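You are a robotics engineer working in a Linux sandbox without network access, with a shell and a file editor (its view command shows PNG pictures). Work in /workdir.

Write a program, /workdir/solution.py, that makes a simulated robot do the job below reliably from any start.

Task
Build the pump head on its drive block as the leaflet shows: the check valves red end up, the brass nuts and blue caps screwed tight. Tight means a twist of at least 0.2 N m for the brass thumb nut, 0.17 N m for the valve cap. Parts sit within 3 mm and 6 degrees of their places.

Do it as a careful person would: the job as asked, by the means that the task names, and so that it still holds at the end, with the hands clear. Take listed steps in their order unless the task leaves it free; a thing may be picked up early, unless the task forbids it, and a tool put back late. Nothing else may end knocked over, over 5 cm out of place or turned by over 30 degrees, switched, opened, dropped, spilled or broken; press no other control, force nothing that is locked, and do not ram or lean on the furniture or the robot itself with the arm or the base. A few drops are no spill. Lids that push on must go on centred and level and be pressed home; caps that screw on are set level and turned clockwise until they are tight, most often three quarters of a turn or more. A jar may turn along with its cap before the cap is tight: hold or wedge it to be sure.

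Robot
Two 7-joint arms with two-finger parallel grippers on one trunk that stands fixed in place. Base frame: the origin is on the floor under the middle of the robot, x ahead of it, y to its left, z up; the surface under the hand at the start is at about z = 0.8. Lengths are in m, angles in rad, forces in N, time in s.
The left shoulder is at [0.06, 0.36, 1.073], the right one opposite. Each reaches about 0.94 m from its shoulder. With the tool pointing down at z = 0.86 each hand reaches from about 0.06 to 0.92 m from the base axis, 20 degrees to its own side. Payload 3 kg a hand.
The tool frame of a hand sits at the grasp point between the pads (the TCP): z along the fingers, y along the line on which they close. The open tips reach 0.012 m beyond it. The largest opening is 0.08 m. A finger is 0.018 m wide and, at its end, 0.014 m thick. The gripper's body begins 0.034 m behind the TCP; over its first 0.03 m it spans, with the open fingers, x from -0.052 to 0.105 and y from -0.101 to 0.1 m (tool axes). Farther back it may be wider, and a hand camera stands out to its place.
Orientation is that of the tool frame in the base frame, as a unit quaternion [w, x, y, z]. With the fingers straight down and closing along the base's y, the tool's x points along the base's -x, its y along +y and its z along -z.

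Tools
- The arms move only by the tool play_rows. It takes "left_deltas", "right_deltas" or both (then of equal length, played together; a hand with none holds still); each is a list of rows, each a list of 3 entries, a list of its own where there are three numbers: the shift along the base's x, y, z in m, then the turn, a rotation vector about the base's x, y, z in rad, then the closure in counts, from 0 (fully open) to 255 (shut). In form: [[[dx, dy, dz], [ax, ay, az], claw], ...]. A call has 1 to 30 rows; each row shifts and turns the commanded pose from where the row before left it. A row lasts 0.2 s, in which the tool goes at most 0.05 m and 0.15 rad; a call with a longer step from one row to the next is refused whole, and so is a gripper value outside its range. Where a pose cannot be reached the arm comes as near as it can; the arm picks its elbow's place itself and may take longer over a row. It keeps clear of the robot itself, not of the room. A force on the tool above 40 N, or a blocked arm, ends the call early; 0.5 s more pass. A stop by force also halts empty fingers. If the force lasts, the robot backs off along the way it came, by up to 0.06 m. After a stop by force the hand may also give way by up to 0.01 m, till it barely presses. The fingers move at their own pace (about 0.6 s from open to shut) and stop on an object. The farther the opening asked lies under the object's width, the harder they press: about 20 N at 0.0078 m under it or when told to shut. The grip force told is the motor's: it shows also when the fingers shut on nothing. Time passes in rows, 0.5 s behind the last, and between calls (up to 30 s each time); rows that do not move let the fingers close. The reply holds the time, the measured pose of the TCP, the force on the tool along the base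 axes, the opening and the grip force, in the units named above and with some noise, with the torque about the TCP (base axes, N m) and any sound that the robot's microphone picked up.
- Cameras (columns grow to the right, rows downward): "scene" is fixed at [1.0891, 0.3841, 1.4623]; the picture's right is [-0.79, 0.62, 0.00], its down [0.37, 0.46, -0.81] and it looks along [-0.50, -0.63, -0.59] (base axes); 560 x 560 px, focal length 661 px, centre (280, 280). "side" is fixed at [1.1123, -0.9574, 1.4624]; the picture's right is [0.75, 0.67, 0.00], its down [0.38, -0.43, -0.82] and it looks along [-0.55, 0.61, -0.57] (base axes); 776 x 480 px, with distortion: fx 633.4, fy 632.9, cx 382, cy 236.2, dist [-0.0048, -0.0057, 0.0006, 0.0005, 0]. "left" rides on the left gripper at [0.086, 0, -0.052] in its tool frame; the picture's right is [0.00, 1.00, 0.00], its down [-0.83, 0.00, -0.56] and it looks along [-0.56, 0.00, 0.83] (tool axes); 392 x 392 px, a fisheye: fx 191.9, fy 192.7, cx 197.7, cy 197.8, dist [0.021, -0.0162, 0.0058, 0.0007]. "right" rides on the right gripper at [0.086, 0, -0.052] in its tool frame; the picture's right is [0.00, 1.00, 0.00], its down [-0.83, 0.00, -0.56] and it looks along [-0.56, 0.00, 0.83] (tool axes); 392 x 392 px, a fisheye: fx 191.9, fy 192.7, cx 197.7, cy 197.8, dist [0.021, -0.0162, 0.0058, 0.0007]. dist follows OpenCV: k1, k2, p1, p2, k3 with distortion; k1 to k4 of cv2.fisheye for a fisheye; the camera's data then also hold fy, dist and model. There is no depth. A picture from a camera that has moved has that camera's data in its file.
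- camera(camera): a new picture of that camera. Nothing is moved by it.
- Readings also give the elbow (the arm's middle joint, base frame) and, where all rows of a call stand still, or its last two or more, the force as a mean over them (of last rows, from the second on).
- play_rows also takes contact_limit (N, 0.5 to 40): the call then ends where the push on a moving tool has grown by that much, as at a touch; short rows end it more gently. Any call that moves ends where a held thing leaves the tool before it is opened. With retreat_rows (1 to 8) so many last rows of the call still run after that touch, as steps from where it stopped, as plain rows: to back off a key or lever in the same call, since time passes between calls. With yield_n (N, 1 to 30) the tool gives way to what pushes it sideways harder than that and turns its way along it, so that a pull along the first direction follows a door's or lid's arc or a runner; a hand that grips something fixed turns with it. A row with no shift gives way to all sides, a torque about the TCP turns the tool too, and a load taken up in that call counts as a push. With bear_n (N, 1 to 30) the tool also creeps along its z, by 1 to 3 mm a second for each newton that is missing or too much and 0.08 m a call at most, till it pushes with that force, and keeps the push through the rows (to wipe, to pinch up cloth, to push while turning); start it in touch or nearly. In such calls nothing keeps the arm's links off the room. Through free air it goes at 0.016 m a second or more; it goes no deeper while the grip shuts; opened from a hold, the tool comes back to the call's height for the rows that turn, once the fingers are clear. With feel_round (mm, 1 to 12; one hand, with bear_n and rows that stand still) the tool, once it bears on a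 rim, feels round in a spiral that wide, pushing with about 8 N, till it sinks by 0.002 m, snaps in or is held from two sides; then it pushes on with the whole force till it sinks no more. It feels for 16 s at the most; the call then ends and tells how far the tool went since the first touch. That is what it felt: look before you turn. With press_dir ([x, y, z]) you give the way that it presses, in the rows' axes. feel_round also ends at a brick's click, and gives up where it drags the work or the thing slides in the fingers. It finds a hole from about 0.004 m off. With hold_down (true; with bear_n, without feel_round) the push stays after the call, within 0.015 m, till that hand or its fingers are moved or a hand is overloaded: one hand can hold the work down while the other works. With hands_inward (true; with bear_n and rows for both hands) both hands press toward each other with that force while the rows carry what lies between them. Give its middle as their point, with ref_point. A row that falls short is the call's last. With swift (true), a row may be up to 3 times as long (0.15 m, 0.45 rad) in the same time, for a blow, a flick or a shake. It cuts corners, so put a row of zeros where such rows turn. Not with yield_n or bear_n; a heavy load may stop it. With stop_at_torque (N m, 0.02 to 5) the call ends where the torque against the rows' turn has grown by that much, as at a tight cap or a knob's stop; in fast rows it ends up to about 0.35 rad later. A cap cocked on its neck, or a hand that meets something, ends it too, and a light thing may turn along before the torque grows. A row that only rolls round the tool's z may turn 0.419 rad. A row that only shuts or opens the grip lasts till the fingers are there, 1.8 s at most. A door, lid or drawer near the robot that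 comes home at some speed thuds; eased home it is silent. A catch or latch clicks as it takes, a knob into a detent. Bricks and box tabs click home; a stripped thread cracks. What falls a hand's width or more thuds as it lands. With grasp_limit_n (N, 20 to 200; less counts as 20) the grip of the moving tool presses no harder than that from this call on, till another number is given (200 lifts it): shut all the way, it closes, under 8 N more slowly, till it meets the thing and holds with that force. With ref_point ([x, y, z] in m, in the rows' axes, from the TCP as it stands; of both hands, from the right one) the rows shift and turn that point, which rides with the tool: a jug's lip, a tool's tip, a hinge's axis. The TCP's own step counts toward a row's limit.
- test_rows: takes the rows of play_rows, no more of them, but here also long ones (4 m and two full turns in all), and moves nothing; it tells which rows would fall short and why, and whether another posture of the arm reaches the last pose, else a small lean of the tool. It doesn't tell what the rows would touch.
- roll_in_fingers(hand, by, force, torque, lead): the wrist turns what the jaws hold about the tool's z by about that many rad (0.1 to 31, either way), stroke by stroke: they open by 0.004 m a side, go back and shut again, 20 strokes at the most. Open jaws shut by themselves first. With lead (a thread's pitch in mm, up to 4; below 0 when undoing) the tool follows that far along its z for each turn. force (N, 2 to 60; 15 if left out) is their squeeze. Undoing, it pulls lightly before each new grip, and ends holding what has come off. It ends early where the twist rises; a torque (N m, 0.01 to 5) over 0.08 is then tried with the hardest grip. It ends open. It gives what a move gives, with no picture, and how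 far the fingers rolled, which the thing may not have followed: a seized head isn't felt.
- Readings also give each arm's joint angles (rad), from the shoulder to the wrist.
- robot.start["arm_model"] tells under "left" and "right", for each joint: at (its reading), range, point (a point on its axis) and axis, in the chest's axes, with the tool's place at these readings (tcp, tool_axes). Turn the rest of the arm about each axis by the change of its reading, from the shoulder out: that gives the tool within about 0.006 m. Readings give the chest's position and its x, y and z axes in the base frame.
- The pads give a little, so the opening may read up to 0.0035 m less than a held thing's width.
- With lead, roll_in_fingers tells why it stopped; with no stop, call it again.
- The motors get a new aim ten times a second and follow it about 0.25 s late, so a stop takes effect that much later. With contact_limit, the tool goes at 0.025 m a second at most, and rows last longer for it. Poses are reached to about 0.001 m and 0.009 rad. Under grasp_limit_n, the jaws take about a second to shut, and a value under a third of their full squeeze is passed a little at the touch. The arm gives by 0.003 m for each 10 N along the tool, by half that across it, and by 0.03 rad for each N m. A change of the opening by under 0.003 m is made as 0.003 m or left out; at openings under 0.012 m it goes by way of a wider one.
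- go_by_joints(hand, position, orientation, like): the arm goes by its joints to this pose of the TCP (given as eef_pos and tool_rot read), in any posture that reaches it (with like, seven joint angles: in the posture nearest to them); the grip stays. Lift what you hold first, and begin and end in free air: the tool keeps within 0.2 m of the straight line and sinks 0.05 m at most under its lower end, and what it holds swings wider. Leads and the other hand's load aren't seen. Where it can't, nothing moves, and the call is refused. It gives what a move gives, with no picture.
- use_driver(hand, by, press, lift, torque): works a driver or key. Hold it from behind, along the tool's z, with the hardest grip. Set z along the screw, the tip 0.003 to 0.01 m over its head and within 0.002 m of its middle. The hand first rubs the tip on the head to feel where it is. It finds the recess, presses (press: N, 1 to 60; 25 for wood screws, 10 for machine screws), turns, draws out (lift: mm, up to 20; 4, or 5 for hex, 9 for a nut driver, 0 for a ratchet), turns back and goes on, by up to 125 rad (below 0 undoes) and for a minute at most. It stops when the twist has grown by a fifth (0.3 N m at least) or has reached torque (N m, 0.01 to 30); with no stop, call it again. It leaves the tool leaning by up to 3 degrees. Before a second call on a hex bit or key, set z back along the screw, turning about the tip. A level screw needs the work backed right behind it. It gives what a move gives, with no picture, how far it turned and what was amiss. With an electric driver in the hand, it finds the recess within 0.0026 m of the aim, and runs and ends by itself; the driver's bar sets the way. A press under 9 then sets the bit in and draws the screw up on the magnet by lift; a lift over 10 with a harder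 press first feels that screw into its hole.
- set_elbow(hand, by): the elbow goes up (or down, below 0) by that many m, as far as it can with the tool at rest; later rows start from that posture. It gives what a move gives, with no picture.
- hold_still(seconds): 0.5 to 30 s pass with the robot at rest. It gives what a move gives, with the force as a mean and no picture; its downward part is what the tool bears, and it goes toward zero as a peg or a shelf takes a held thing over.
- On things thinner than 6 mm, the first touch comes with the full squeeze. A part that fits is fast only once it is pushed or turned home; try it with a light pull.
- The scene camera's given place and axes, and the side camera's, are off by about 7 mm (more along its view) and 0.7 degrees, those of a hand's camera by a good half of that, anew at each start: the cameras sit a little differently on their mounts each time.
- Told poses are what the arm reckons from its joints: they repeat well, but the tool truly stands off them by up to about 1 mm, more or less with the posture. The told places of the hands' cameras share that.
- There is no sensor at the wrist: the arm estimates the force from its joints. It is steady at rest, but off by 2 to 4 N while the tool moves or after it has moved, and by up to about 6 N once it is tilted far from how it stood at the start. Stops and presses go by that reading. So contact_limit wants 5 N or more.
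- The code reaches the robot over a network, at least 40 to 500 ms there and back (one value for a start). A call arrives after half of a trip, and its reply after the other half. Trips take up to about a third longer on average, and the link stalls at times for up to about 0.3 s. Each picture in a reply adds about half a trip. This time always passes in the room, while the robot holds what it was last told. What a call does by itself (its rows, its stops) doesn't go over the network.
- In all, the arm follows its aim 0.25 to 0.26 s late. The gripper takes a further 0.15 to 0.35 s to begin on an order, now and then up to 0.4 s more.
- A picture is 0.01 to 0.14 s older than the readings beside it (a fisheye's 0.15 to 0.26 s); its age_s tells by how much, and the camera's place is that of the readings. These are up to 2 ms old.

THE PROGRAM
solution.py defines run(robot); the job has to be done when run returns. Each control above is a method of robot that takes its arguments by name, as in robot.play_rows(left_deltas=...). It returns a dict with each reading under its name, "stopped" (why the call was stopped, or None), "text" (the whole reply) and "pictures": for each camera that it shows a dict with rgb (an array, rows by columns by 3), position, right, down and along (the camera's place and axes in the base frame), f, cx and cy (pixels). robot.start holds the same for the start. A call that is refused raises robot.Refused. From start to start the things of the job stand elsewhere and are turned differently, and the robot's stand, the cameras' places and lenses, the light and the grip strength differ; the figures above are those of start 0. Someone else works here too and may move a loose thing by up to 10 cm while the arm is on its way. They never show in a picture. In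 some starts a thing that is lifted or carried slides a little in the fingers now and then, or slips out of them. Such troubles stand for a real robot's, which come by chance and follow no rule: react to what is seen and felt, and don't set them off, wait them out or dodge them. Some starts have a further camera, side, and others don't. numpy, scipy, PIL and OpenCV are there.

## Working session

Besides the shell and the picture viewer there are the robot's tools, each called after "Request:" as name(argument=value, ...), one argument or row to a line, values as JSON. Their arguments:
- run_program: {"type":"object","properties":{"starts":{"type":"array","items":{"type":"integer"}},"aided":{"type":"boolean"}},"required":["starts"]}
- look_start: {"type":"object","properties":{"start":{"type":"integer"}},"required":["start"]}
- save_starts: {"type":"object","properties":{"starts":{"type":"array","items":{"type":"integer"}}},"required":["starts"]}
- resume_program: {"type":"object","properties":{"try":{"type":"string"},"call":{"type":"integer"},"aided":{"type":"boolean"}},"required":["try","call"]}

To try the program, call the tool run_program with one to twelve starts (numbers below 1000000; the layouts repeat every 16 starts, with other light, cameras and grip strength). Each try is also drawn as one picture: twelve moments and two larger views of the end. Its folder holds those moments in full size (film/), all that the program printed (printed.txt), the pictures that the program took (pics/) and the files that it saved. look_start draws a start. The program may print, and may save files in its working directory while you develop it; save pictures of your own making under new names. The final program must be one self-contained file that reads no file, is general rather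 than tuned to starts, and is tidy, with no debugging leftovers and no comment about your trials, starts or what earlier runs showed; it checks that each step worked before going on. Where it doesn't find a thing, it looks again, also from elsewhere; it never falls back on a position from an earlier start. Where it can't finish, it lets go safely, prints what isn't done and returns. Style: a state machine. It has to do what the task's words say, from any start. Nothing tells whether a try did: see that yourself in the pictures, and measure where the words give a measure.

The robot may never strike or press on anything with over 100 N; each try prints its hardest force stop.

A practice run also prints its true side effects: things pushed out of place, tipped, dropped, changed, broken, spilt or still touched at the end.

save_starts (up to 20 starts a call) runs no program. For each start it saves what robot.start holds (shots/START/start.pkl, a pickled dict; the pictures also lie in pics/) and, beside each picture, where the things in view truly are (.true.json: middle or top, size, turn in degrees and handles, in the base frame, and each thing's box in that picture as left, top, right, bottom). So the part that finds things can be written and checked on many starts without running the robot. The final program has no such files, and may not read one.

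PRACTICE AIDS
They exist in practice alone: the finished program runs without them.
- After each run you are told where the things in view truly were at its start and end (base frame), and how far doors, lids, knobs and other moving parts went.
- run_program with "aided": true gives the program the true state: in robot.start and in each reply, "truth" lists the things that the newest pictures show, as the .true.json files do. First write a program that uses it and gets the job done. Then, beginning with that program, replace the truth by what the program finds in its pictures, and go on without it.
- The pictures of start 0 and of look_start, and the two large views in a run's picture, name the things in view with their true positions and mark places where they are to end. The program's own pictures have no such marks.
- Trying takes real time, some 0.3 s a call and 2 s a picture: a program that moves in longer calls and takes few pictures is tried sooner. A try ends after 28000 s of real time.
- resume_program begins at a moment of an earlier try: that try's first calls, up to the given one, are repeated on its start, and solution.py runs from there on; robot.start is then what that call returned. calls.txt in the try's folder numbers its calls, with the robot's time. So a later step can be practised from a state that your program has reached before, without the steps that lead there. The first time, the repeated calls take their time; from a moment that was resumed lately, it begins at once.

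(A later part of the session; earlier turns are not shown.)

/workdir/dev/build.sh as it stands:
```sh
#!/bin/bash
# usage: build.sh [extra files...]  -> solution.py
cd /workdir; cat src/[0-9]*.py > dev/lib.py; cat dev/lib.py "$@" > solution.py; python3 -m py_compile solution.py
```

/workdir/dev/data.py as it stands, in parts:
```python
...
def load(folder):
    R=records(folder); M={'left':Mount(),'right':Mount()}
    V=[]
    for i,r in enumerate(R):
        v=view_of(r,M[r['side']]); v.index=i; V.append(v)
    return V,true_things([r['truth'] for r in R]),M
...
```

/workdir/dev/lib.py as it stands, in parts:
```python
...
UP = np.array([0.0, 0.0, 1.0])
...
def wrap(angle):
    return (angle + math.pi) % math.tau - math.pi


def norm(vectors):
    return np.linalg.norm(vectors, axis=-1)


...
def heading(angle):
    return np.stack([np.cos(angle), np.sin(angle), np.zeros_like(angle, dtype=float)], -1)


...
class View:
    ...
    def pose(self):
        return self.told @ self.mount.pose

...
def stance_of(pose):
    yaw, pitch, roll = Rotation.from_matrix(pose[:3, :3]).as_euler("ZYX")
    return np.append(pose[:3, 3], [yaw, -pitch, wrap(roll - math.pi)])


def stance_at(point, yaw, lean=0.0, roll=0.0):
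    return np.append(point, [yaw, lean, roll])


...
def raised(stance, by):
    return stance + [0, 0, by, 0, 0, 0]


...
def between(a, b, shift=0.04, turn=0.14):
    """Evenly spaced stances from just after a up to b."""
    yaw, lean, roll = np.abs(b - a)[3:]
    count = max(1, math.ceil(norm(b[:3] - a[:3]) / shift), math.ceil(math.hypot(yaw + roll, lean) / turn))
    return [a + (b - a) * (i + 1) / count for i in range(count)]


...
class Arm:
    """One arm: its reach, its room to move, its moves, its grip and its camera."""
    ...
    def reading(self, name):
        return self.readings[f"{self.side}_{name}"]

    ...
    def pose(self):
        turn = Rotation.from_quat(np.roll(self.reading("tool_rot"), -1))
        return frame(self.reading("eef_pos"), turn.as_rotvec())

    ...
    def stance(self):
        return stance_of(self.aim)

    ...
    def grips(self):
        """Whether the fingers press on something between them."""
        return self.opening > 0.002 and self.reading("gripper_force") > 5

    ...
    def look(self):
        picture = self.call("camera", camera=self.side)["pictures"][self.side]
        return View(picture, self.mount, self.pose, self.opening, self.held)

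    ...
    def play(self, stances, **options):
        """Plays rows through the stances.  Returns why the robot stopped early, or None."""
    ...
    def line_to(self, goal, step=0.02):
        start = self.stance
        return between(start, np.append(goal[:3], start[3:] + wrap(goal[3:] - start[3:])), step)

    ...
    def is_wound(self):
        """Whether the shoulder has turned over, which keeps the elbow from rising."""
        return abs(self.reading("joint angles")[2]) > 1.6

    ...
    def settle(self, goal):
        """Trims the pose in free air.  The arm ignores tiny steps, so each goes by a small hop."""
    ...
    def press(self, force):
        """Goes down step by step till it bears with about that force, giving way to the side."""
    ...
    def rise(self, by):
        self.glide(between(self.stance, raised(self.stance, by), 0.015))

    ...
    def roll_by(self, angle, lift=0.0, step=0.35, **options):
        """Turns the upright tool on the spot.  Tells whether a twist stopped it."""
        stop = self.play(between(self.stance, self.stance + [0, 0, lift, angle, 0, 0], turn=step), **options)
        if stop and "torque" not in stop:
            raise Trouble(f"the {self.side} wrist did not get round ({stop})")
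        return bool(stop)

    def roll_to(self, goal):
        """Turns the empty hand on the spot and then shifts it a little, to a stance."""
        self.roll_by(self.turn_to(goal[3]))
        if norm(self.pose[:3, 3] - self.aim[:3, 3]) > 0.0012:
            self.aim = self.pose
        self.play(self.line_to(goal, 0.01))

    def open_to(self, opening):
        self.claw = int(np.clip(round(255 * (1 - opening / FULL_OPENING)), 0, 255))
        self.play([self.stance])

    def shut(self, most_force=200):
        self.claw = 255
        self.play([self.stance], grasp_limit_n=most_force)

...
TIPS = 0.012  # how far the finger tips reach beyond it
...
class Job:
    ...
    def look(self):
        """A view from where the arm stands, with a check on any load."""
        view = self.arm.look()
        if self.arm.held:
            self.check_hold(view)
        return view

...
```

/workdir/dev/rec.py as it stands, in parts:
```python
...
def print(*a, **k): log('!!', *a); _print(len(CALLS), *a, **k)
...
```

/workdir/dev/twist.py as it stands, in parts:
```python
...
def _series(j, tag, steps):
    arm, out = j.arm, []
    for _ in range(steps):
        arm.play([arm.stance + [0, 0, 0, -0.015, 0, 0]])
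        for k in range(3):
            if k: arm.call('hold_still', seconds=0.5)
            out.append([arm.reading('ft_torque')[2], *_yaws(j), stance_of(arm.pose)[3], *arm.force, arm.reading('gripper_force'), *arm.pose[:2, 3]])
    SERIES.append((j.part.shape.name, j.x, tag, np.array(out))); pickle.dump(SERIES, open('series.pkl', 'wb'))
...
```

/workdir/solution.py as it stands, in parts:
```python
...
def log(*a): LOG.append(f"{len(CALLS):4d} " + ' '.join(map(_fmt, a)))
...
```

Request:
run_program(
  starts=[163,166],
  aided=true,
)

```text
start 163: the program ran to its end; ended at 3824 s after 2630 calls; force stops 0; side effects: none; picture: runs/050_start163/film.png
truly, at the start (base frame, m): pump drive block middle [0.653, -0.193, 0.852], turned 108.0 degrees; wash plate middle [0.933, -0.281, 0.809], turned 15.0 degrees; pump head middle [0.628, -0.478, 0.821], turned 53.0 degrees; piston middle [0.574, -0.013, 0.839], turned 81.0 degrees; piston seal middle [0.726, 0.185, 0.804], turned 38.0 degrees; check valve middle [0.788, -0.029, 0.812], turned 64.0 degrees; piston middle [0.581, 0.032, 0.839], turned 81.0 degrees; piston seal middle [0.886, -0.021, 0.804], turned 0.0 degrees; check valve middle [0.847, 0.064, 0.812], turned -137.0 degrees; link capillary middle [0.672, 0.141, 0.823], turned 5.0 degrees; brass thumb nut middle [0.862, -0.19, 0.808], turned -14.0 degrees; valve cap middle [0.777, -0.104, 0.813], turned -104.0 degrees; brass thumb nut middle [0.477, -0.126, 0.808], turned -159.0 degrees; valve cap middle [0.796, -0.263, 0.813], turned 73.0 degrees; piston holder middle [0.586, 0.061, 0.81], turned 81.0 degrees; leaflet middle [0.428, -0.369, 0.933], turned 90.0 degrees
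truly, at the end (base frame, m): pump drive block middle [0.653, -0.193, 0.852], turned 107.0 degrees; wash plate middle [0.653, -0.193, 0.859], turned 107.0 degrees; pump head middle [0.653, -0.193, 0.889], turned 107.0 degrees; piston middle [0.66, -0.217, 0.859], turned 61.0 degrees; piston seal middle [0.645, -0.169, 0.872], turned 11.0 degrees; check valve middle [0.661, -0.217, 0.908], turned 51.0 degrees; piston middle [0.645, -0.169, 0.859], turned 63.0 degrees; piston seal middle [0.66, -0.216, 0.872], turned -118.0 degrees; check valve middle [0.646, -0.169, 0.908], turned -150.0 degrees; link capillary middle [0.653, -0.193, 0.945], turned -73.0 degrees; brass thumb nut middle [0.633, -0.128, 0.904], turned -46.0 degrees; valve cap middle [0.66, -0.217, 0.917], turned -143.0 degrees; brass thumb nut middle [0.672, -0.258, 0.904], turned 151.0 degrees; valve cap middle [0.646, -0.169, 0.917], turned 36.0 degrees; leaflet middle [0.426, -0.369, 0.933], turned 89.0 degrees
522 after screw brass thumb nut -0.068 (172.0, 108.0)
737 after tighten brass thumb nut -0.068 (153.0, 107.0) False
748 after screw brass thumb nut -0.068 (153.0, 107.0)
777 after tighten brass thumb nut -0.068 (152.0, 107.0) True
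964 after test (150.0, 107.0)
1100 after screw brass thumb nut 0.068 (-25.0, 107.0)
1128 after tighten brass thumb nut 0.068 (-42.0, 107.0) False
1139 after screw brass thumb nut 0.068 (-42.0, 107.0)
1168 after tighten brass thumb nut 0.068 (-45.0, 107.0) True
1355 after test (-47.0, 107.0)
1537 after screw valve cap -0.025 (-120.0, 107.0)
1738 after tighten valve cap -0.025 (-134.0, 107.0) False
1749 after screw valve cap -0.025 (-134.0, 107.0)
1777 after tighten valve cap -0.025 (-134.0, 107.0) True
1964 after test (-144.0, 107.0)
2051 after screw valve cap 0.025 (62.0, 107.0)
2069 after tighten valve cap 0.025 (57.0, 107.0) False
2080 after screw valve cap 0.025 (57.0, 107.0)
2112 after tighten valve cap 0.025 (53.0, 107.0) True
2299 after test (36.0, 107.0)
2414 done: all parts are seated, and the nuts and caps took their twist

start 166: the program ran to its end; ended at 3061 s after 2566 calls; force stops 0; side effects: none; picture: runs/050_start166/film.png
truly, at the start (base frame, m): pump drive block middle [0.724, 0.131, 0.852], turned -90.0 degrees; wash plate middle [0.763, 0.415, 0.809], turned 8.0 degrees; pump head middle [0.596, 0.345, 0.821], turned -115.0 degrees; piston middle [0.779, -0.049, 0.839], turned -90.0 degrees; piston seal middle [0.565, -0.164, 0.804], turned -60.0 degrees; check valve middle [0.58, 0.094, 0.812], turned 138.0 degrees; piston middle [0.779, -0.094, 0.839], turned -90.0 degrees; piston seal middle [0.859, -0.193, 0.804], turned -153.0 degrees; check valve middle [0.633, -0.269, 0.812], turned -57.0 degrees; link capillary middle [0.531, -0.091, 0.823], turned 158.0 degrees; brass thumb nut middle [0.448, 0.083, 0.808], turned 107.0 degrees; valve cap middle [0.816, 0.046, 0.813], turned 86.0 degrees; brass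 thumb nut middle [0.513, 0.136, 0.808], turned 174.0 degrees; valve cap middle [0.531, 0.046, 0.813], turned 118.0 degrees; check valve holder middle [0.7, -0.06, 0.807], turned -90.0 degrees; piston holder middle [0.779, -0.124, 0.81], turned -90.0 degrees
truly, at the end (base frame, m): pump drive block middle [0.723, 0.132, 0.852], turned -90.0 degrees; wash plate middle [0.723, 0.132, 0.859], turned -90.0 degrees; pump head middle [0.723, 0.131, 0.889], turned -91.0 degrees; piston middle [0.723, 0.107, 0.859], turned -77.0 degrees; piston seal middle [0.723, 0.107, 0.872], turned -31.0 degrees; check valve middle [0.723, 0.106, 0.908], turned 152.0 degrees; piston middle [0.724, 0.157, 0.859], turned -60.0 degrees; piston seal middle [0.723, 0.157, 0.872], turned -107.0 degrees; link capillary middle [0.723, 0.131, 0.945], turned -91.0 degrees; brass thumb nut middle [0.724, 0.2, 0.904], turned 99.0 degrees; valve cap middle [0.724, 0.156, 0.917], turned 72.0 degrees; brass thumb nut middle [0.723, 0.064, 0.904], turned 164.0 degrees; valve cap middle [0.723, 0.106, 0.917], turned 93.0 degrees
461 after screw brass thumb nut -0.068 (176.0, -90.0)
681 after tighten brass thumb nut -0.068 (167.0, -90.0) False
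692 after screw brass thumb nut -0.068 (167.0, -90.0)
726 after tighten brass thumb nut -0.068 (166.0, -90.0) True
913 after test (163.0, -90.0)
1030 after screw brass thumb nut 0.068 (105.0, -90.0)
1045 after tighten brass thumb nut 0.068 (104.0, -90.0) False
1056 after screw brass thumb nut 0.068 (104.0, -90.0)
1071 after tighten brass thumb nut 0.068 (103.0, -90.0) False
1090 after screw brass thumb nut 0.068 (102.0, -90.0)
1121 after tighten brass thumb nut 0.068 (101.0, -90.0) True
1308 after test (99.0, -90.0)
1491 after screw valve cap -0.025 (115.0, -90.0)
1712 after tighten valve cap -0.025 (108.0, -90.0) False
1723 after screw valve cap -0.025 (107.0, -90.0)
1758 after tighten valve cap -0.025 (107.0, -90.0) True
1945 after test (93.0, -90.0)
2051 after screw valve cap 0.025 (88.0, -90.0)
2066 after tighten valve cap 0.025 (85.0, -90.0) False
2077 after screw valve cap 0.025 (85.0, -90.0)
2109 after tighten valve cap 0.025 (83.0, -90.0) True
2296 after test (72.0, -90.0)
2366 done: all parts are seated, and the nuts and caps took their twist
```

```bash
cd /workdir && cat > dev/tw4.py <<'EOF'
import pickle,sys,numpy as np
np.set_printoptions(precision=2,suppress=True,linewidth=230)
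for d in sys.argv[1:]:
    print('==',d)
    for name,x,tag,A in pickle.load(open(d+'/series.pkl','rb')):
        n=len(A)//12
        if 'shut' in tag:
            G=A[:12*n].reshape(n,12,-1).mean(1)
            print(f'{name[-3:]} {x:+.3f} {tag:12} grip {A[:,7].mean():.0f}  Tz',G[:,0],'yaw',(G[:,1]-A[0,1]).round(0),'last half %.3f'%A[len(A)//2:,0].mean())
        else: print(f'{name[-3:]} {x:+.3f} {tag:12} Tz %.3f sd %.3f'%(A[3:,0].mean(),A[3:,0].std()),'yaw',A[0,1])
EOF
python dev/tw4.py runs/050_start163 runs/050_start166
```

```text
== runs/050_start163
nut -0.068 early open   Tz -0.045 sd 0.036 yaw 172.0
nut -0.068 early shut   grip 45  Tz [ 0.31  0.24  0.25  0.17  0.24  0.15  0.11  0.07 -0.02 -0.05] yaw [ -1.  -4.  -7. -10. -12. -12. -13. -13. -13. -13.] last half 0.053
nut -0.068 early after  Tz -0.081 sd 0.039 yaw 159.0
nut -0.068 final open   Tz 0.026 sd 0.066 yaw 152.0
nut -0.068 final shut   grip 45  Tz [ 0.14  0.06  0.05 -0.05 -0.04  0.19  0.34  0.35  0.27  0.19] yaw [ 0.  0.  0.  0.  0.  0. -0. -1. -2. -2.] last half 0.270
nut -0.068 final after  Tz 0.026 sd 0.030 yaw 150.0
nut +0.068 final open   Tz 0.042 sd 0.027 yaw -45.0
nut +0.068 final shut   grip 45  Tz [ 0.15  0.07  0.04 -0.09  0.    0.2   0.31  0.27  0.25  0.17] yaw [ 0.  0.  0.  0.  1.  1. -0. -1. -2. -2.] last half 0.239
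nut +0.068 final after  Tz 0.017 sd 0.046 yaw -47.0
cap -0.025 early open   Tz -0.062 sd 0.024 yaw -120.0
cap -0.025 early shut   grip 45  Tz [0.11 0.1  0.14 0.13 0.17 0.22 0.24 0.22 0.19 0.13] yaw [ -1.  -4.  -7.  -9. -11. -13. -14. -15. -15. -15.] last half 0.201
cap -0.025 early after  Tz 0.132 sd 0.020 yaw -134.0
cap -0.025 final open   Tz 0.072 sd 0.039 yaw -134.0
cap -0.025 final shut   grip 45  Tz [0.09 0.07 0.24 0.24 0.33 0.34 0.26 0.22 0.23 0.19] yaw [  0.   0.   0.  -1.  -3.  -6.  -8.  -9. -10. -10.] last half 0.249
cap -0.025 final after  Tz 0.078 sd 0.020 yaw -144.0
cap +0.025 final open   Tz -0.008 sd 0.023 yaw 53.0
cap +0.025 final shut   grip 45  Tz [-0.03  0.12  0.19  0.19  0.23  0.3   0.35  0.36  0.32  0.3 ] yaw [  0.   0.  -1.  -3.  -6.  -9. -11. -13. -15. -16.] last half 0.326
cap +0.025 final after  Tz 0.044 sd 0.038 yaw 36.0
== runs/050_start166
nut -0.068 early open   Tz -0.052 sd 0.085 yaw 176.0
nut -0.068 early shut   grip 37  Tz [ 0.07  0.08  0.04 -0.07 -0.08 -0.26 -0.01  0.14  0.37  0.18] yaw [-1. -1. -1. -1. -1. -1. -1. -3. -6. -8.] last half 0.085
nut -0.068 early after  Tz 0.015 sd 0.054 yaw 168.0
nut -0.068 final open   Tz 0.045 sd 0.065 yaw 166.0
nut -0.068 final shut   grip 37  Tz [ 0.25  0.22  0.24  0.2   0.1   0.08  0.1   0.08 -0.04  0.08] yaw [ 0. -1. -2. -2. -2. -3. -3. -3. -2. -2.] last half 0.061
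nut -0.068 final after  Tz -0.011 sd 0.070 yaw 163.0
nut +0.068 final open   Tz 0.114 sd 0.086 yaw 101.0
nut +0.068 final shut   grip 37  Tz [ 0.22  0.09  0.1  -0.23  0.12  0.23  0.33  0.15  0.19  0.07] yaw [ 0.  0.  0.  0.  1.  0. -1. -1. -2. -2.] last half 0.195
nut +0.068 final after  Tz -0.016 sd 0.102 yaw 99.0
cap -0.025 early open   Tz -0.072 sd 0.105 yaw 115.0
cap -0.025 early shut   grip 37  Tz [0.13 0.2  0.14 0.11 0.13 0.14 0.05 0.02 0.17 0.23] yaw [-1. -3. -4. -6. -6. -7. -7. -7. -6. -7.] last half 0.122
cap -0.025 early after  Tz -0.021 sd 0.047 yaw 108.0
cap -0.025 final open   Tz 0.047 sd 0.070 yaw 107.0
cap -0.025 final shut   grip 37  Tz [0.13 0.11 0.23 0.19 0.26 0.2  0.23 0.22 0.34 0.28] yaw [  0.  -1.  -3.  -6.  -9. -11. -13. -14. -14. -14.] last half 0.252
cap -0.025 final after  Tz 0.024 sd 0.082 yaw 93.0
cap +0.025 final open   Tz 0.007 sd 0.059 yaw 83.0
cap +0.025 final shut   grip 37  Tz [0.13 0.11 0.12 0.14 0.16 0.24 0.16 0.1  0.09 0.14] yaw [ -1.  -2.  -5.  -7.  -8. -10. -11. -11. -11. -11.] last half 0.147
cap +0.025 final after  Tz -0.033 sd 0.092 yaw 72.0
```

```bash
cd /workdir && cp old/solution_049.py solution.py && cut -c1-200 runs/020_start0/printed.txt | grep -v "^[0-9]* roll\|down" | tail -22; grep -n "SCREW\|TIGHTEN\|INSPECT" runs/047_start173/log.txt | tail -22 | cut -c1-120; python - <<'EOF'
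import pickle
C=pickle.load(open('/workdir/runs/047_start173/calls.pkl','rb')); print(len(C))
L=[l.split() for l in open('/workdir/runs/047_start173/calls.txt')]
print(len(L))
T={round(c['reply']['time_s'],1):i for i,c in enumerate(C)}
import re
for l in open('/workdir/runs/047_start173/log.txt'):
    if 'TIGHTEN' in l and 'cap' in l:
        n=int(l.split()[0]); t=C[n-1]['reply']['time_s']
        print(n,t,[x for x in L if abs(float(x[1])-t)<0.06],C[n-1]['reply']['right_eef_pos'],C[n-1]['reply']['right_grip_width'])
EOF
```

```text
Traceback (most recent call last):
  File "solution.py", line 1251, in run
    _run(robot)
    ~~~~^^^^^^^
  File "solution.py", line 1220, in run
    go('insert')
    ~~^^^^^^^^^^
  File "solution.py", line 1218, in go
    while state.__name__ != until: state = state()
                                           ~~~~~^^
  File "solution.py", line 1063, in approach
    views = self.views_about(raised(self.grasp.stance, 0.055))
  File "solution.py", line 970, in views_about
    arm.travel(other, cloud)
    ~~~~~~~~~~^^^^^^^^^^^^^^
  File "solution.py", line 748, in travel
    raise Trouble(f"the {self.side} arm fell short")
<run_path>.Trouble: the right arm fell short
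281: 717 SCREW t1026 brass thumb nut@[ 0.5467 -0.0485  0.8962]/-98.5 
285: 728 TIGHTEN t1042 brass thumb nut@[ 0.5467 -0.0485  0.8962]/-98.5 
288: 744 INSPECT t1062 brass thumb nut@[ 0.5467 -0.0485  0.8962]/-98.5 
291: 752 SCREW t1072 brass thumb nut@[ 0.5453 -0.0488  0.8963]/-98.2 
296: 768 TIGHTEN t1098 brass thumb nut@[ 0.5453 -0.0488  0.8963]/-98.2 
299: 796 INSPECT t1125 brass thumb nut@[ 0.5453 -0.0488  0.8961]/-98.2 
323: 832 INSPECT t1170 check valve@[ 0.6172 -0.1059  0.898 ]/22.1 
348: 867 INSPECT t1211 check valve@[ 0.5778 -0.0751  0.898 ]/-38.0 
382: 927 INSPECT t1286 valve cap@[ 0.6176 -0.1062  0.9084]/-7.9 
386: 935 SCREW t1294 valve cap@[ 0.6168 -0.1054  0.9084]/-8.1 
396: 976 TIGHTEN t1362 valve cap@[ 0.6168 -0.1054  0.9084]/-8.1 
399:1004 SCREW t1393 valve cap@[ 0.6168 -0.1054  0.904 ]/-8.1 
403:1015 TIGHTEN t1408 valve cap@[ 0.6168 -0.1054  0.904 ]/-8.1 
406:1042 INSPECT t1436 valve cap@[ 0.6168 -0.1054  0.9038]/-8.1 
451:1140 INSPECT t1585 valve cap@[ 0.5776 -0.0753  0.9084]/-8.4 
455:1148 SCREW t1593 valve cap@[ 0.5775 -0.0756  0.9083]/-8.5 
465:1189 TIGHTEN t1660 valve cap@[ 0.5775 -0.0756  0.9083]/-8.5 
468:1204 SCREW t1677 valve cap@[ 0.5775 -0.0756  0.9041]/-8.5 
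472:1215 TIGHTEN t1694 valve cap@[ 0.5775 -0.0756  0.9041]/-8.5 
475:1246 INSPECT t1730 valve cap@[ 0.5775 -0.0756  0.904 ]/-8.5 
508:1311 INSPECT t1829 link capillary@[ 0.5966 -0.0911  0.927 ]/141.5 
514:1335 INSPECT t1854 link capillary@[ 0.5967 -0.0909  0.9218]/141.6 
1345
1564Traceback (most recent call last):
  File "<stdin>", line 5, in <module>
KeyError: 'time_s'
```

```bash
cd /workdir && awk '$2>1358 && $2<1366' runs/047_start173/calls.txt; cat > dev/e_top.py <<'EOF'


def note(*a): pass
def run(robot):
    np.set_printoptions(precision=2, suppress=True, linewidth=200)
    readings = dict(robot.start); a = Arm(robot, SIDE, readings); a.claw = 161
    axis = a.pose[:3, 3].copy(); axis[2] = 0
    ref = a.stance[3] + a.reading('joint angles')[6]
    def yaw():
        T = readings['truth']
        P = [t for t in T if t['name'] == NAME and norm(np.subtract(t['centre'][:2], axis[:2])) < 0.02]
        B = [t for t in T if 'block' in t['name']]
        return P[0]['yaw'] - B[0]['yaw'], B[0]['centre'][:2]
    def to(z, q7, opening):
        a.aim = a.pose; a.rise(max(0.0, TOP + TIPS + 0.005 - a.stance[2])); a.open_to(opening)
        g = stance_at(axis + z * UP, ref - q7)
        a.roll_to(raised(g, TOP + TIPS + 0.005 - z)); a.settle(g)
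    def pads():
        to(GRIP, -1.8, WIDTH + 0.007); a.shut(20); a.roll_by(-2.4); a.open_to(WIDTH + 0.007)
        return yaw()[0]
    def top(tips, force, q7, angle, step=0.07, **k):
        to(TOP + TIPS + 0.003, q7, tips)
        s0 = stance_of(a.pose)
        a.press(force); s1, f1, t1 = stance_of(a.pose), a.force, np.array(a.reading('ft_torque'))
        stop = a.play(between(a.stance, a.stance + [0, 0, 0, angle, 0, 0], turn=step), **k)
        s2 = stance_of(a.pose)
        return f"yaw {yaw()} | press d {1e3*(s1-s0)[:2]} tilt {1e3*s0[4:]}->{1e3*s1[4:]} F {f1} T {t1} | end d {1e3*(s2-s1)[:3]} F {a.force} T {np.array(a.reading('ft_torque'))} w {a.opening} {(stop or '')[:75]}"
    a.look(); print('start', yaw(), a.reading('joint angles'))
    for args, k in TRIALS:
        base = pads()
        try: print(args, k, 'base', base, top(*args, **k))
        except Trouble as t: print(args, t)
        try: top(0.013, 31, -0.3, 1.5); top(0.013, 31, -0.3, 1.0); print('      undone to', yaw()[0])
        except Trouble as t: print('undo', t)
SIDE, NAME, TOP, GRIP, WIDTH = 'right', 'valve cap', 0.930, 0.928, 0.0226
TRIALS = [((0.013, 26, -2.2, -1.2), {}), ((0.013, 33, -2.2, -1.2), {}), ((0.017, 33, -2.2, -1.2), {}), ((0.013, 33, -1.0, -1.2), {}),
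          ((0.013, 33, 0.2, -1.2), {}), ((0.013, 28, -1.0, -1.2), dict(bear_n=30)), ((0.013, 33, -1.0, -1.2, 0.3), {}), ((0.008, 33, -1.0, -1.2), {}), ((0.019, 33, -1.0, -1.2), {})]
EOF
dev/build.sh dev/e_top.py
```

```text
1141 1359.1 s play_rows
1142 1360.9 s play_rows
1143 1362.1 s play_rows
1144 1363.5 s play_rows
1145 1365.2 s play_rows
```

Request:
resume_program(
  try="047_start173",
  call=1143,
  aided=true,
)

```text
start 173: the program ran to its end; ended at 1683 s after 280 calls; force stops 3, the hardest at 41 N; side effects: pump cap0 is still touched; picture: runs/051_start173/film.png
truly, at the start (base frame, m): pump drive block middle [0.601, -0.089, 0.852], turned 142.0 degrees; wash plate middle [0.705, -0.243, 0.809], turned 9.0 degrees; pump head middle [0.675, -0.368, 0.821], turned 90.0 degrees; piston middle [0.587, 0.089, 0.839], turned 94.0 degrees; piston seal middle [0.74, 0.267, 0.804], turned 23.0 degrees; check valve middle [0.534, 0.172, 0.812], turned 151.0 degrees; piston middle [0.584, 0.134, 0.839], turned 94.0 degrees; piston seal middle [0.499, 0.197, 0.804], turned 176.0 degrees; check valve middle [0.437, 0.163, 0.812], turned 50.0 degrees; link capillary middle [0.683, 0.256, 0.823], turned -51.0 degrees; brass thumb nut middle [0.505, -0.381, 0.808], turned 52.0 degrees; valve cap middle [0.791, -0.048, 0.813], turned 158.0 degrees; brass thumb nut middle [0.552, -0.33, 0.808], turned 2.0 degrees; valve cap middle [0.865, 0.169, 0.813], turned 152.0 degrees; leaflet middle [0.365, -0.315, 0.933], turned 90.0 degrees; piston holder middle [0.582, 0.164, 0.81], turned 94.0 degrees
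truly, at the end (base frame, m): pump drive block middle [0.598, -0.091, 0.852], turned 141.0 degrees; wash plate middle [0.597, -0.092, 0.859], turned 141.0 degrees; pump head middle [0.597, -0.091, 0.889], turned 141.0 degrees; piston middle [0.617, -0.107, 0.859], turned 95.0 degrees; piston seal middle [0.578, -0.076, 0.872], turned 29.0 degrees; check valve middle [0.617, -0.107, 0.908], turned 173.0 degrees; piston middle [0.578, -0.076, 0.859], turned 85.0 degrees; piston seal middle [0.617, -0.107, 0.872], turned 165.0 degrees; check valve middle [0.578, -0.076, 0.908], turned 11.0 degrees; link capillary middle [0.683, 0.256, 0.823], turned -51.0 degrees; brass thumb nut middle [0.545, -0.049, 0.904], turned -71.0 degrees; valve cap middle [0.617, -0.107, 0.917], turned 117.0 degrees; brass thumb nut middle [0.65, -0.134, 0.904], turned -15.0 degrees; valve cap middle [0.865, 0.169, 0.813], turned 152.0 degrees; check valve holder middle [0.65, 0.11, 0.807], turned 90.0 degrees; piston holder middle [0.582, 0.164, 0.81], turned 94.0 degrees
, [0.598, -0.091]) | press d [0.2 0.3] tilt [-0.86 -4.39]->[ 4.39 -0.86] F [ 0.8 -1.7 24.4] T [0.02 0.15 0.17] | end d [ 1.4 -7.4  0. ] F [ -2.7 -18.   26.8] T [0.18 0.58 0.42] w 0.0133 
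undo the right arm fell short
(0.013, 33, -2.2, -1.2) {} base -20.0 yaw (-20.0, [0.598, -0.091]) | press d [0.1 0.6] tilt [5.25 3.53]->[10.5   7.05] F [-0.1 -2.8 31.5] T [0.24 0.33 0.2 ] | end d [ 1.5 -7.  -0.3] F [0.5 0.8 3.3] T [ 0.32 -0.04  0.06] w 0.013 stopped in row 18 (right hand): the force on the tool passed its limit at 4
undo the right arm fell short
(0.017, 33, -2.2, -1.2) {} base -17.0 yaw (-17.0, [0.598, -0.091]) | press d [0.3 0.1] tilt [ 4.39 -0.86]->[12.96  5.65] F [-1.7 -2.1 31.2] T [ 0.26 -0.2   0.26] | end d [ 0.4 -3.7  0. ] F [-1.6 -7.5 32.3] T [0.16 0.31 0.22] w 0.0173 
undo the right arm fell short
(0.013, 33, -1.0, -1.2) {} base -17.0 yaw (-19.0, [0.598, -0.091]) | press d [0.2 0.1] tilt [2.82 0.24]->[-3.06  2.58] F [-1.6 -4.7 32.4] T [0.27 0.32 0.05] | end d [-0.4 -1.5  0.2] F [-4.3 -6.  31.8] T [ 0.28  0.   -0.03] w 0.0139 
undo the right arm fell short
(0.013, 33, 0.2, -1.2) {} base -19.0 yaw (-21.0, [0.598, -0.091]) | press d [-0.1 -0.2] tilt [-6.17 -1.38]->[-15.91   1.63] F [ 0.6 -1.3 31.3] T [-0.02  0.11  0.16] | end d [ 3.6 -7.6  0.4] F [  5.7 -14.2  31.9] T [0.11 0.52 0.39] w 0.0137 
undo the right arm fell short
(0.013, 28, -1.0, -1.2) {'bear_n': 30} base -22.0 yaw (-23.0, [0.598, -0.091]) | press d [0.2 0.4] tilt [2.82 0.23]->[-4.58  3.88] F [-1.5 -4.  26.8] T [0.37 0.2  0.36] | end d [-0.8 -4.7  0. ] F [ -6.2 -10.2  30.7] T [0.22 0.25 0.34] w 0.0119 
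undo the right arm fell short
(0.013, 33, -1.0, -1.2, 0.3) {} base -23.0 yaw (-25.0, [0.598, -0.091]) | press d [ 0.5 -0.1] tilt [ 1.77 -4.11]->[-5.88  2.34] F [ 0.7 -3.  31.2] T [0.31 0.48 0.19] | end d [ 0.7 -4.6  0. ] F [ 0.9 -1.8  2.6] T [0.42 0.1  0.12] w 0.0133 stopped in row 4 (right hand): the force on the tool passed its limit at 40
undo the right arm fell short
(0.008, 33, -1.0, -1.2) {} base -23.0 yaw (-24.0, [0.598, -0.091]) | press d [ 0.3 -0.1] tilt [ 1.53 -1.29]->[-1.53  1.29] F [-2.3 -4.2 31. ] T [0.29 0.39 0.2 ] | end d [ 0.1 -7.1  0.1] F [ -5.4 -17.5  32.8] T [0.14 0.39 0.43] w 0.0056 
undo the right arm fell short
(0.019, 33, -1.0, -1.2) {} base -24.0 yaw (-24.0, [0.598, -0.091]) | press d [-0.2  0. ] tilt [-2.58 -3.06]->[-7.64  6.45] F [ 0.2 -1.6 31.7] T [0.24 0.35 0.21] | end d [ 1.5 -1.5 -0.1] F [ 1.5 -5.7 31.8] T [0.13 0.2  0.31] w 0.0196 
undo the right arm fell short
```

```bash
cd /workdir && head -3 runs/051_start173/printed.txt | cut -c1-250; sed -i 's/a.aim = a.pose; a.rise(max(0.0, TOP + TIPS + 0.005 - a.stance\[2\]))/a.play(a.line_to(raised(a.stance, max(0.0, TOP + TIPS + 0.005 - a.stance[2])), 0.01))/' dev/e_top.py && grep -n "def to" -A2 dev/e_top.py; cp old/solution_049.py solution.py
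```

```text
start (-17.0, [0.598, -0.091]) [0.511, 0.363, -0.087, 1.969, 0.04, 0.812, -0.55]
(0.013, 26, -2.2, -1.2) {} base -17.0 yaw (-19.0, [0.598, -0.091]) | press d [0.2 0.3] tilt [-0.86 -4.39]->[ 4.39 -0.86] F [ 0.8 -1.7 24.4] T [0.02 0.15 0.17] | end d [ 1.4 -7.4  0. ] F [ -2.7 -18.   26.8] T [0.18 0.58 0.42] w 0.0133 
undo the right arm fell short
14:    def to(z, q7, opening):
15-        a.play(a.line_to(raised(a.stance, max(0.0, TOP + TIPS + 0.005 - a.stance[2])), 0.01)); a.open_to(opening)
16-        g = stance_at(axis + z * UP, ref - q7)
--
21:    def top(tips, force, q7, angle, step=0.07, **k):
22-        to(TOP + TIPS + 0.003, q7, tips)
23-        s0 = stance_of(a.pose)
```

```bash
cd /workdir && grep "TIGHTEN.*cap\|SCREW.*cap" runs/045_start163/log.txt | head -3; T=$(grep "TIGHTEN.*cap" runs/045_start163/log.txt | head -1 | awk '{print substr($3,2)}'); awk -v t=$T '$2>t-3 && $2<t+3' runs/045_start163/calls.txt; cat > dev/e_top.py <<'EOF'


def note(*a): pass
def run(robot):
    np.set_printoptions(precision=2, suppress=True, linewidth=200)
    readings = dict(robot.start); a = Arm(robot, SIDE, readings); a.claw = 161
    axis = a.pose[:3, 3].copy(); axis[2] = 0
    ref = a.stance[3] + a.reading('joint angles')[6]
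    def state():
        T = readings['truth']
        P = [t for t in T if t['name'] == NAME and norm(np.subtract(t['centre'][:2], axis[:2])) < 0.025]
        B = [t for t in T if 'block' in t['name']]
        return P[0]['yaw'] - B[0]['yaw'], B[0]['yaw'], np.array([*P[0]['centre'][:2], 0])
    a.look(); y0, b0, c0 = state(); off = axis - c0
    def yaw(): return round((state()[0] - y0 + 180) % 360 - 180), round(state()[1] - b0)
    def centre():
        c = state()[2] + off
        if norm(c - axis) > 0.0012: axis[:] = c
    def to(z, head, opening, shift=0.0):
        a.play(a.line_to(raised(a.stance, max(0.0, TOP + TIPS + 0.005 - a.stance[2])), 0.01)); a.open_to(opening); centre()
        g = stance_at(axis + z * UP + shift * heading(head + math.pi / 2), head)
        a.roll_to(raised(g, TOP + TIPS + 0.005 - z)); a.settle(g)
    def pads(force, angle=-2.4, step=0.35):
        to(GRIP, ref + (1.8 if angle < 0 else 0.5), WIDTH + 0.007); a.shut(force); g = a.reading('gripper_force'); a.roll_by(angle, step=step); a.open_to(WIDTH + 0.007)
        return yaw()
    def top(tips, force, q7, angle, step=0.07, **k):
        to(TOP + TIPS + 0.003, ref - q7, tips)
        a.press(force); s1, f1 = stance_of(a.pose), a.force
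        stop = a.play(between(a.stance, a.stance + [0, 0, 0, angle, 0, 0], turn=step), **k)
        return f"{yaw()} N {f1[2]} d {1e3*(stance_of(a.pose)-s1)[:2]} F {a.force} {(stop or '')[:18]}"
    def push(force, inner=0.0085):
        head = math.radians(state()[1]); head += math.pi * (abs(wrap(head - (ref + 1.0))) > math.pi / 2)
        to(TOP + TIPS + 0.003, head, 0.04, 0.02 - inner)
        a.press(force); f0 = a.force; out = []; p0 = a.pose[:3, 3]
        for i in range(9):
            stop = a.play([a.stance + [*(-0.002 * heading(head)), 0, 0, 0]] * 1)
            out.append(f"{(a.force - f0) @ heading(head):.0f}N/{a.push:.0f}/{-1e3 * (a.pose[:3, 3] - p0) @ heading(head):.1f}:{yaw()[0]}")
            if stop: out.append('stop'); break
        return ' '.join(out) + f' block {yaw()[1]} {1e3 * (state()[2] - c0)[:2]}'
    def attempt(name, f, *args, **k):
        try: print(name, args, k or '', f(*args, **k))
        except Trouble as t: print(name, args, t); a.aim = a.pose
    attempt('undo', pads, 45, 0.35, 0.07); attempt('push', push, 27); attempt('push', push, 27); attempt('push', push, 27)
    attempt('undo', pads, 45, 0.7, 0.07)
    for force in (20, 20, 25, 30, 35): attempt('pads', pads, force)
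    attempt('pads', pads, 45, -1.0, 0.1)
    for args in ((0.013, 26, -2.2, -1.2), (0.013, 32, -2.2, -1.2), (0.013, 32, -1.0, -1.2), (0.013, 32, 0.2, -1.2), (0.018, 32, -1.0, -1.2), (0.013, 30, -2.2, -2.4)):
        attempt('undo', pads, 45, math.radians(max(12, 12 - yaw()[0])), 0.07)
        attempt('top', top, *args); attempt('top', top, *args)
    a.play(a.line_to(raised(a.stance, 0.03), 0.01))
SIDE, NAME, TOP, GRIP, WIDTH = 'right', 'valve cap', 0.930, 0.928, 0.0226
EOF
dev/build.sh dev/e_top.py
```

```text
 980 SCREW t1824 valve cap@[ 0.6602 -0.2163  0.9084]/2.3 
1021 TIGHTEN t1906 valve cap@[ 0.6602 -0.2163  0.9084]/2.3 
1035 SCREW t1930 valve cap@[ 0.6602 -0.2163  0.9042]/2.3 
1208 1905.1 s play_rows
1209 1906.5 s play_rows
1210 1908.2 s play_rows
```

Request:
resume_program(
  try="045_start163",
  call=1209,
  aided=true,
)

```text
start 163: the program ran to its end; ended at 2414 s after 367 calls; force stops 2, the hardest at 43 N; side effects: none; picture: runs/052_start163/film.png
truly, at the start (base frame, m): pump drive block middle [0.653, -0.193, 0.852], turned 108.0 degrees; wash plate middle [0.933, -0.281, 0.809], turned 15.0 degrees; pump head middle [0.628, -0.478, 0.821], turned 53.0 degrees; piston middle [0.574, -0.013, 0.839], turned 81.0 degrees; piston seal middle [0.726, 0.185, 0.804], turned 38.0 degrees; check valve middle [0.788, -0.029, 0.812], turned 64.0 degrees; piston middle [0.581, 0.032, 0.839], turned 81.0 degrees; piston seal middle [0.886, -0.021, 0.804], turned 0.0 degrees; check valve middle [0.847, 0.064, 0.812], turned -137.0 degrees; link capillary middle [0.672, 0.141, 0.823], turned 5.0 degrees; brass thumb nut middle [0.862, -0.19, 0.808], turned -14.0 degrees; valve cap middle [0.777, -0.104, 0.813], turned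 -104.0 degrees; brass thumb nut middle [0.477, -0.126, 0.808], turned -159.0 degrees; valve cap middle [0.796, -0.263, 0.813], turned 73.0 degrees; piston holder middle [0.586, 0.061, 0.81], turned 81.0 degrees; leaflet middle [0.428, -0.369, 0.933], turned 90.0 degrees
truly, at the end (base frame, m): pump drive block middle [0.652, -0.193, 0.852], turned 107.0 degrees; wash plate middle [0.653, -0.193, 0.859], turned 107.0 degrees; pump head middle [0.653, -0.193, 0.889], turned 107.0 degrees; piston middle [0.66, -0.217, 0.859], turned 62.0 degrees; piston seal middle [0.645, -0.169, 0.872], turned 14.0 degrees; check valve middle [0.66, -0.217, 0.908], turned 53.0 degrees; piston middle [0.645, -0.169, 0.859], turned 62.0 degrees; piston seal middle [0.66, -0.217, 0.872], turned -5.0 degrees; check valve middle [0.646, -0.169, 0.908], turned -151.0 degrees; link capillary middle [0.672, 0.141, 0.823], turned 5.0 degrees; brass thumb nut middle [0.632, -0.128, 0.904], turned -39.0 degrees; valve cap middle [0.66, -0.217, 0.917], turned -131.0 degrees; brass thumb nut middle [0.672, -0.258, 0.904], turned 157.0 degrees; valve cap middle [0.796, -0.263, 0.813], turned 73.0 degrees; check valve holder middle [0.7, 0.01, 0.807], turned 90.0 degrees; piston holder middle [0.586, 0.061, 0.81], turned 81.0 degrees
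undo (45, 0.35, 0.07)  (15, 0)
push (27,)  4N/26/0.0:15 8N/26/0.0:15 10N/26/0.1:15 13N/26/0.9:14 13N/25/2.7:13 12N/25/4.8:13 12N/25/7.7:13 12N/25/9.2:12 11N/22/12.2:12 block 0 [0. 0.]
push (27,)  3N/25/0.1:12 5N/25/0.0:12 9N/25/0.0:12 11N/25/1.1:11 11N/25/3.6:11 12N/24/5.4:11 12N/23/7.4:11 12N/23/9.4:10 12N/23/11.1:10 block 0 [0. 0.]
push (27,)  4N/25/0.0:10 6N/26/-0.0:10 10N/25/0.1:10 14N/25/0.2:10 15N/25/0.4:9 11N/25/5.0:8 15N/25/5.1:8 18N/25/5.3:7 19N/25/6.2:5 block 0 [0. 0.]
undo (45, 0.7, 0.07)  (44, 0)
pads (20,)  (3, 0)
pads (20,)  (0, 0)
pads (25,)  (-3, 0)
pads (30,)  (-5, 0)
pads (35,)  (-8, 0)
pads (45, -1.0, 0.1)  (-16, 0)
undo (45, 0.4886921905584123, 0.07)  (12, 0)
top (0.013, 26, -2.2, -1.2)  (-2, 0) N 24.7 d [ 0.4 -5.4] F [ -4.5 -14.3  25. ] 
top (0.013, 26, -2.2, -1.2)  (-6, 0) N 24.8 d [-0.8 -8. ] F [ -8.8 -18.   28.9] 
undo (45, 0.3141592653589793, 0.07)  (12, 0)
top (0.013, 32, -2.2, -1.2)  (-5, 0) N 30.5 d [-0.5 -8.5] F [ -4.5 -18.7  32.9] 
top (0.013, 32, -2.2, -1.2)  (-7, 0) N 30.1 d [ 1.1 -7.9] F [-0.2 -2.   4.6] stopped in row 18 
undo (45, 0.33161255787892263, 0.07)  (12, 0)
top (0.013, 32, -1.0, -1.2)  (-8, 0) N 30.2 d [-1.3 -5.7] F [ -7.6 -14.9  33.2] 
top (0.013, 32, -1.0, -1.2)  (-13, 0) N 29.6 d [-2.4 -5.4] F [ -7.8 -14.   32.3] 
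undo (45, 0.4363323129985824, 0.07)  (12, 0)
top (0.013, 32, 0.2, -1.2)  (-5, 0) N 30.6 d [ 1.9 -9.2] F [  3.4 -18.1  33.8] 
top (0.013, 32, 0.2, -1.2)  (-6, 0) N 30.4 d [  2.8 -10.5] F [  7.3 -21.4  32.1] 
undo (45, 0.3141592653589793, 0.07)  (11, 0)
top (0.018, 32, -1.0, -1.2)  (-1, 0) N 30.2 d [ 0.2 -2.2] F [-4.3 -7.9 31.3] 
top (0.018, 32, -1.0, -1.2)  (-2, 0) N 30.4 d [-0.7 -2.4] F [-5.  -9.  32.8] 
undo (45, 0.24434609527920614, 0.07)  (9, 0)
top (0.013, 30, -2.2, -2.4)  (-8, 0) N 29.6 d [-0.9 -7.9] F [-1.6 -2.1  5. ] stopped in row 22 
top (0.013, 30, -2.2, -2.4)  (-14, 0) N 27.8 d [-1.3 -5.2] F [ -9.9 -13.8  30.9]
```

```bash
cd /workdir && cp old/solution_049.py solution.py && cut -c1-260 $(ls -d runs/052*)/printed.txt
```

```text
undo (45, 0.35, 0.07)  (15, 0)
push (27,)  4N/26/0.0:15 8N/26/0.0:15 10N/26/0.1:15 13N/26/0.9:14 13N/25/2.7:13 12N/25/4.8:13 12N/25/7.7:13 12N/25/9.2:12 11N/22/12.2:12 block 0 [0. 0.]
push (27,)  3N/25/0.1:12 5N/25/0.0:12 9N/25/0.0:12 11N/25/1.1:11 11N/25/3.6:11 12N/24/5.4:11 12N/23/7.4:11 12N/23/9.4:10 12N/23/11.1:10 block 0 [0. 0.]
push (27,)  4N/25/0.0:10 6N/26/-0.0:10 10N/25/0.1:10 14N/25/0.2:10 15N/25/0.4:9 11N/25/5.0:8 15N/25/5.1:8 18N/25/5.3:7 19N/25/6.2:5 block 0 [0. 0.]
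undo (45, 0.7, 0.07)  (44, 0)
pads (20,)  (3, 0)
pads (20,)  (0, 0)
pads (25,)  (-3, 0)
pads (30,)  (-5, 0)
pads (35,)  (-8, 0)
pads (45, -1.0, 0.1)  (-16, 0)
undo (45, 0.4886921905584123, 0.07)  (12, 0)
top (0.013, 26, -2.2, -1.2)  (-2, 0) N 24.7 d [ 0.4 -5.4] F [ -4.5 -14.3  25. ] 
top (0.013, 26, -2.2, -1.2)  (-6, 0) N 24.8 d [-0.8 -8. ] F [ -8.8 -18.   28.9] 
undo (45, 0.3141592653589793, 0.07)  (12, 0)
top (0.013, 32, -2.2, -1.2)  (-5, 0) N 30.5 d [-0.5 -8.5] F [ -4.5 -18.7  32.9] 
top (0.013, 32, -2.2, -1.2)  (-7, 0) N 30.1 d [ 1.1 -7.9] F [-0.2 -2.   4.6] stopped in row 18 
undo (45, 0.33161255787892263, 0.07)  (12, 0)
top (0.013, 32, -1.0, -1.2)  (-8, 0) N 30.2 d [-1.3 -5.7] F [ -7.6 -14.9  33.2] 
top (0.013, 32, -1.0, -1.2)  (-13, 0) N 29.6 d [-2.4 -5.4] F [ -7.8 -14.   32.3] 
undo (45, 0.4363323129985824, 0.07)  (12, 0)
top (0.013, 32, 0.2, -1.2)  (-5, 0) N 30.6 d [ 1.9 -9.2] F [  3.4 -18.1  33.8] 
top (0.013, 32, 0.2, -1.2)  (-6, 0) N 30.4 d [  2.8 -10.5] F [  7.3 -21.4  32.1] 
undo (45, 0.3141592653589793, 0.07)  (11, 0)
top (0.018, 32, -1.0, -1.2)  (-1, 0) N 30.2 d [ 0.2 -2.2] F [-4.3 -7.9 31.3] 
top (0.018, 32, -1.0, -1.2)  (-2, 0) N 30.4 d [-0.7 -2.4] F [-5.  -9.  32.8] 
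undo (45, 0.24434609527920614, 0.07)  (9, 0)
top (0.013, 30, -2.2, -2.4)  (-8, 0) N 29.6 d [-0.9 -7.9] F [-1.6 -2.1  5. ] stopped in row 22 
top (0.013, 30, -2.2, -2.4)  (-14, 0) N 27.8 d [-1.3 -5.2] F [ -9.9 -13.8  30.9] 
```

```bash
cd /workdir && md5sum solution.py old/solution_049.py && grep -n "GENTLE_GRIP" src/*.py && sed -n '/def sector/,/# States: trouble/p' src/60_job.py
```

```text
df68e61d978140202c41e01d5fae1829  solution.py
df68e61d978140202c41e01d5fae1829  old/solution_049.py
src/60_job.py:14:GENTLE_GRIP = 20  # the pads then slip on a part that is tight, rather than turn the block along
src/60_job.py:661:            arm.shut(GENTLE_GRIP)
    def sector(self, stance, sink):
        cloud = self.scene.cloud(self.part)
        return clear_sector(self.arm, stance, sink, cloud, self.fitting.width + SNUG_PLAY)

    def screw(self):
        """Turns the part down its thread, stroke by stroke, and on against its seat."""
        arm, fitting, part = self.arm, self.fitting, self.part
        seated = self.place_at(fitting.seat + fitting.grip)[:3, 3]
        proud = max(0.0, self.foot_height() - fitting.seat)
        to_turn = math.tau * (proud / fitting.pitch + 0.7)
        low, high = self.sector(stance_at(seated + proud * UP, arm.stance[3]), proud)
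        note("sector", low, high, seated, proud)
        if high - low < 0.4:
            raise Trouble(f"the hand has no room to turn the {part.shape.name}")
        while to_turn > 0:
            arm.open_to(fitting.width + SNUG_PLAY)
            arm.roll_to(stance_at(seated + proud * UP, high))
            arm.shut(GENTLE_GRIP)
            if abs(arm.opening - fitting.width) > 0.0035:
                raise Trouble(f"the {part.shape.name} is not on its thread")
            angle = min(high - low, max(to_turn, 0.5))
            sink = min(proud, fitting.pitch * angle / math.tau)
            arm.roll_by(-angle, -sink)
            proud, to_turn = proud - sink, to_turn - angle
            note("stroke", arm.push)
        arm.open_to(fitting.width + SNUG_PLAY)
        return self.tighten

    def bear_on_top(self, yaw, force):
        """Presses the finger tips on the part's top.  Returns the gap that is left to its seat."""
        arm, fitting = self.arm, self.fitting
        seated = self.place_at(fitting.seat + fitting.top + TIPS)[:3, 3]
        over = stance_at(seated + (max(fitting.stop, self.foot_height()) - fitting.seat + 0.003) * UP, yaw)
        arm.rise(max(0.0, over[2] - arm.stance[2]))
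        arm.roll_to(raised(over, arm.stance[2] - over[2]))
        arm.open_to(fitting.tips)
        arm.settle(over)
        arm.press(force)
        gap = arm.pose[2, 3] - seated[2]
        if gap < -0.0025:
            raise Trouble(f"the {self.part.shape.name} is not felt where it should be")
        self.part.pose = self.place_at(fitting.seat + gap, self.turn)
        return gap

    def tighten(self):
        """Twists the part under the finger tips, which pass on more than the pads do.

        It is tight when it takes the twist, and a whole round has brought it no lower.
        """
        arm, fitting = self.arm, self.fitting
        low, high = self.sector(arm.stance, 0.0)
        end = max(low, high - 1.2)
        self.gaps.append(self.bear_on_top(high, 26))
        felt = arm.roll_by(arm.turn_to(end), step=0.07, stop_at_torque=fitting.twist + 0.03)
        note("twist", self.gaps[-1], arm.push, felt)
        if felt:
            self.bear_on_top(high, 26)
            arm.roll_by(arm.turn_to(end), step=0.07)
        note("twisted", arm.push)
        arm.rise(0.02)
        earlier, latest = [math.inf, *self.gaps][-2:]
        self.part.fast = felt and latest < 0.0015 and earlier - latest < 0.0003
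        return self.inspect if self.part.fast or len(self.gaps) % 2 == 0 else self.screw

    def push_home(self):
        """Presses the part onto its seat."""
        self.gaps.append(self.bear_on_top(self.arm.stance[3], 32))
        note("push", self.gaps[-1], self.arm.push)
        self.part.fast = self.gaps[-1] < 0.0015
        return self.inspect

    # States: trouble, and the end
```

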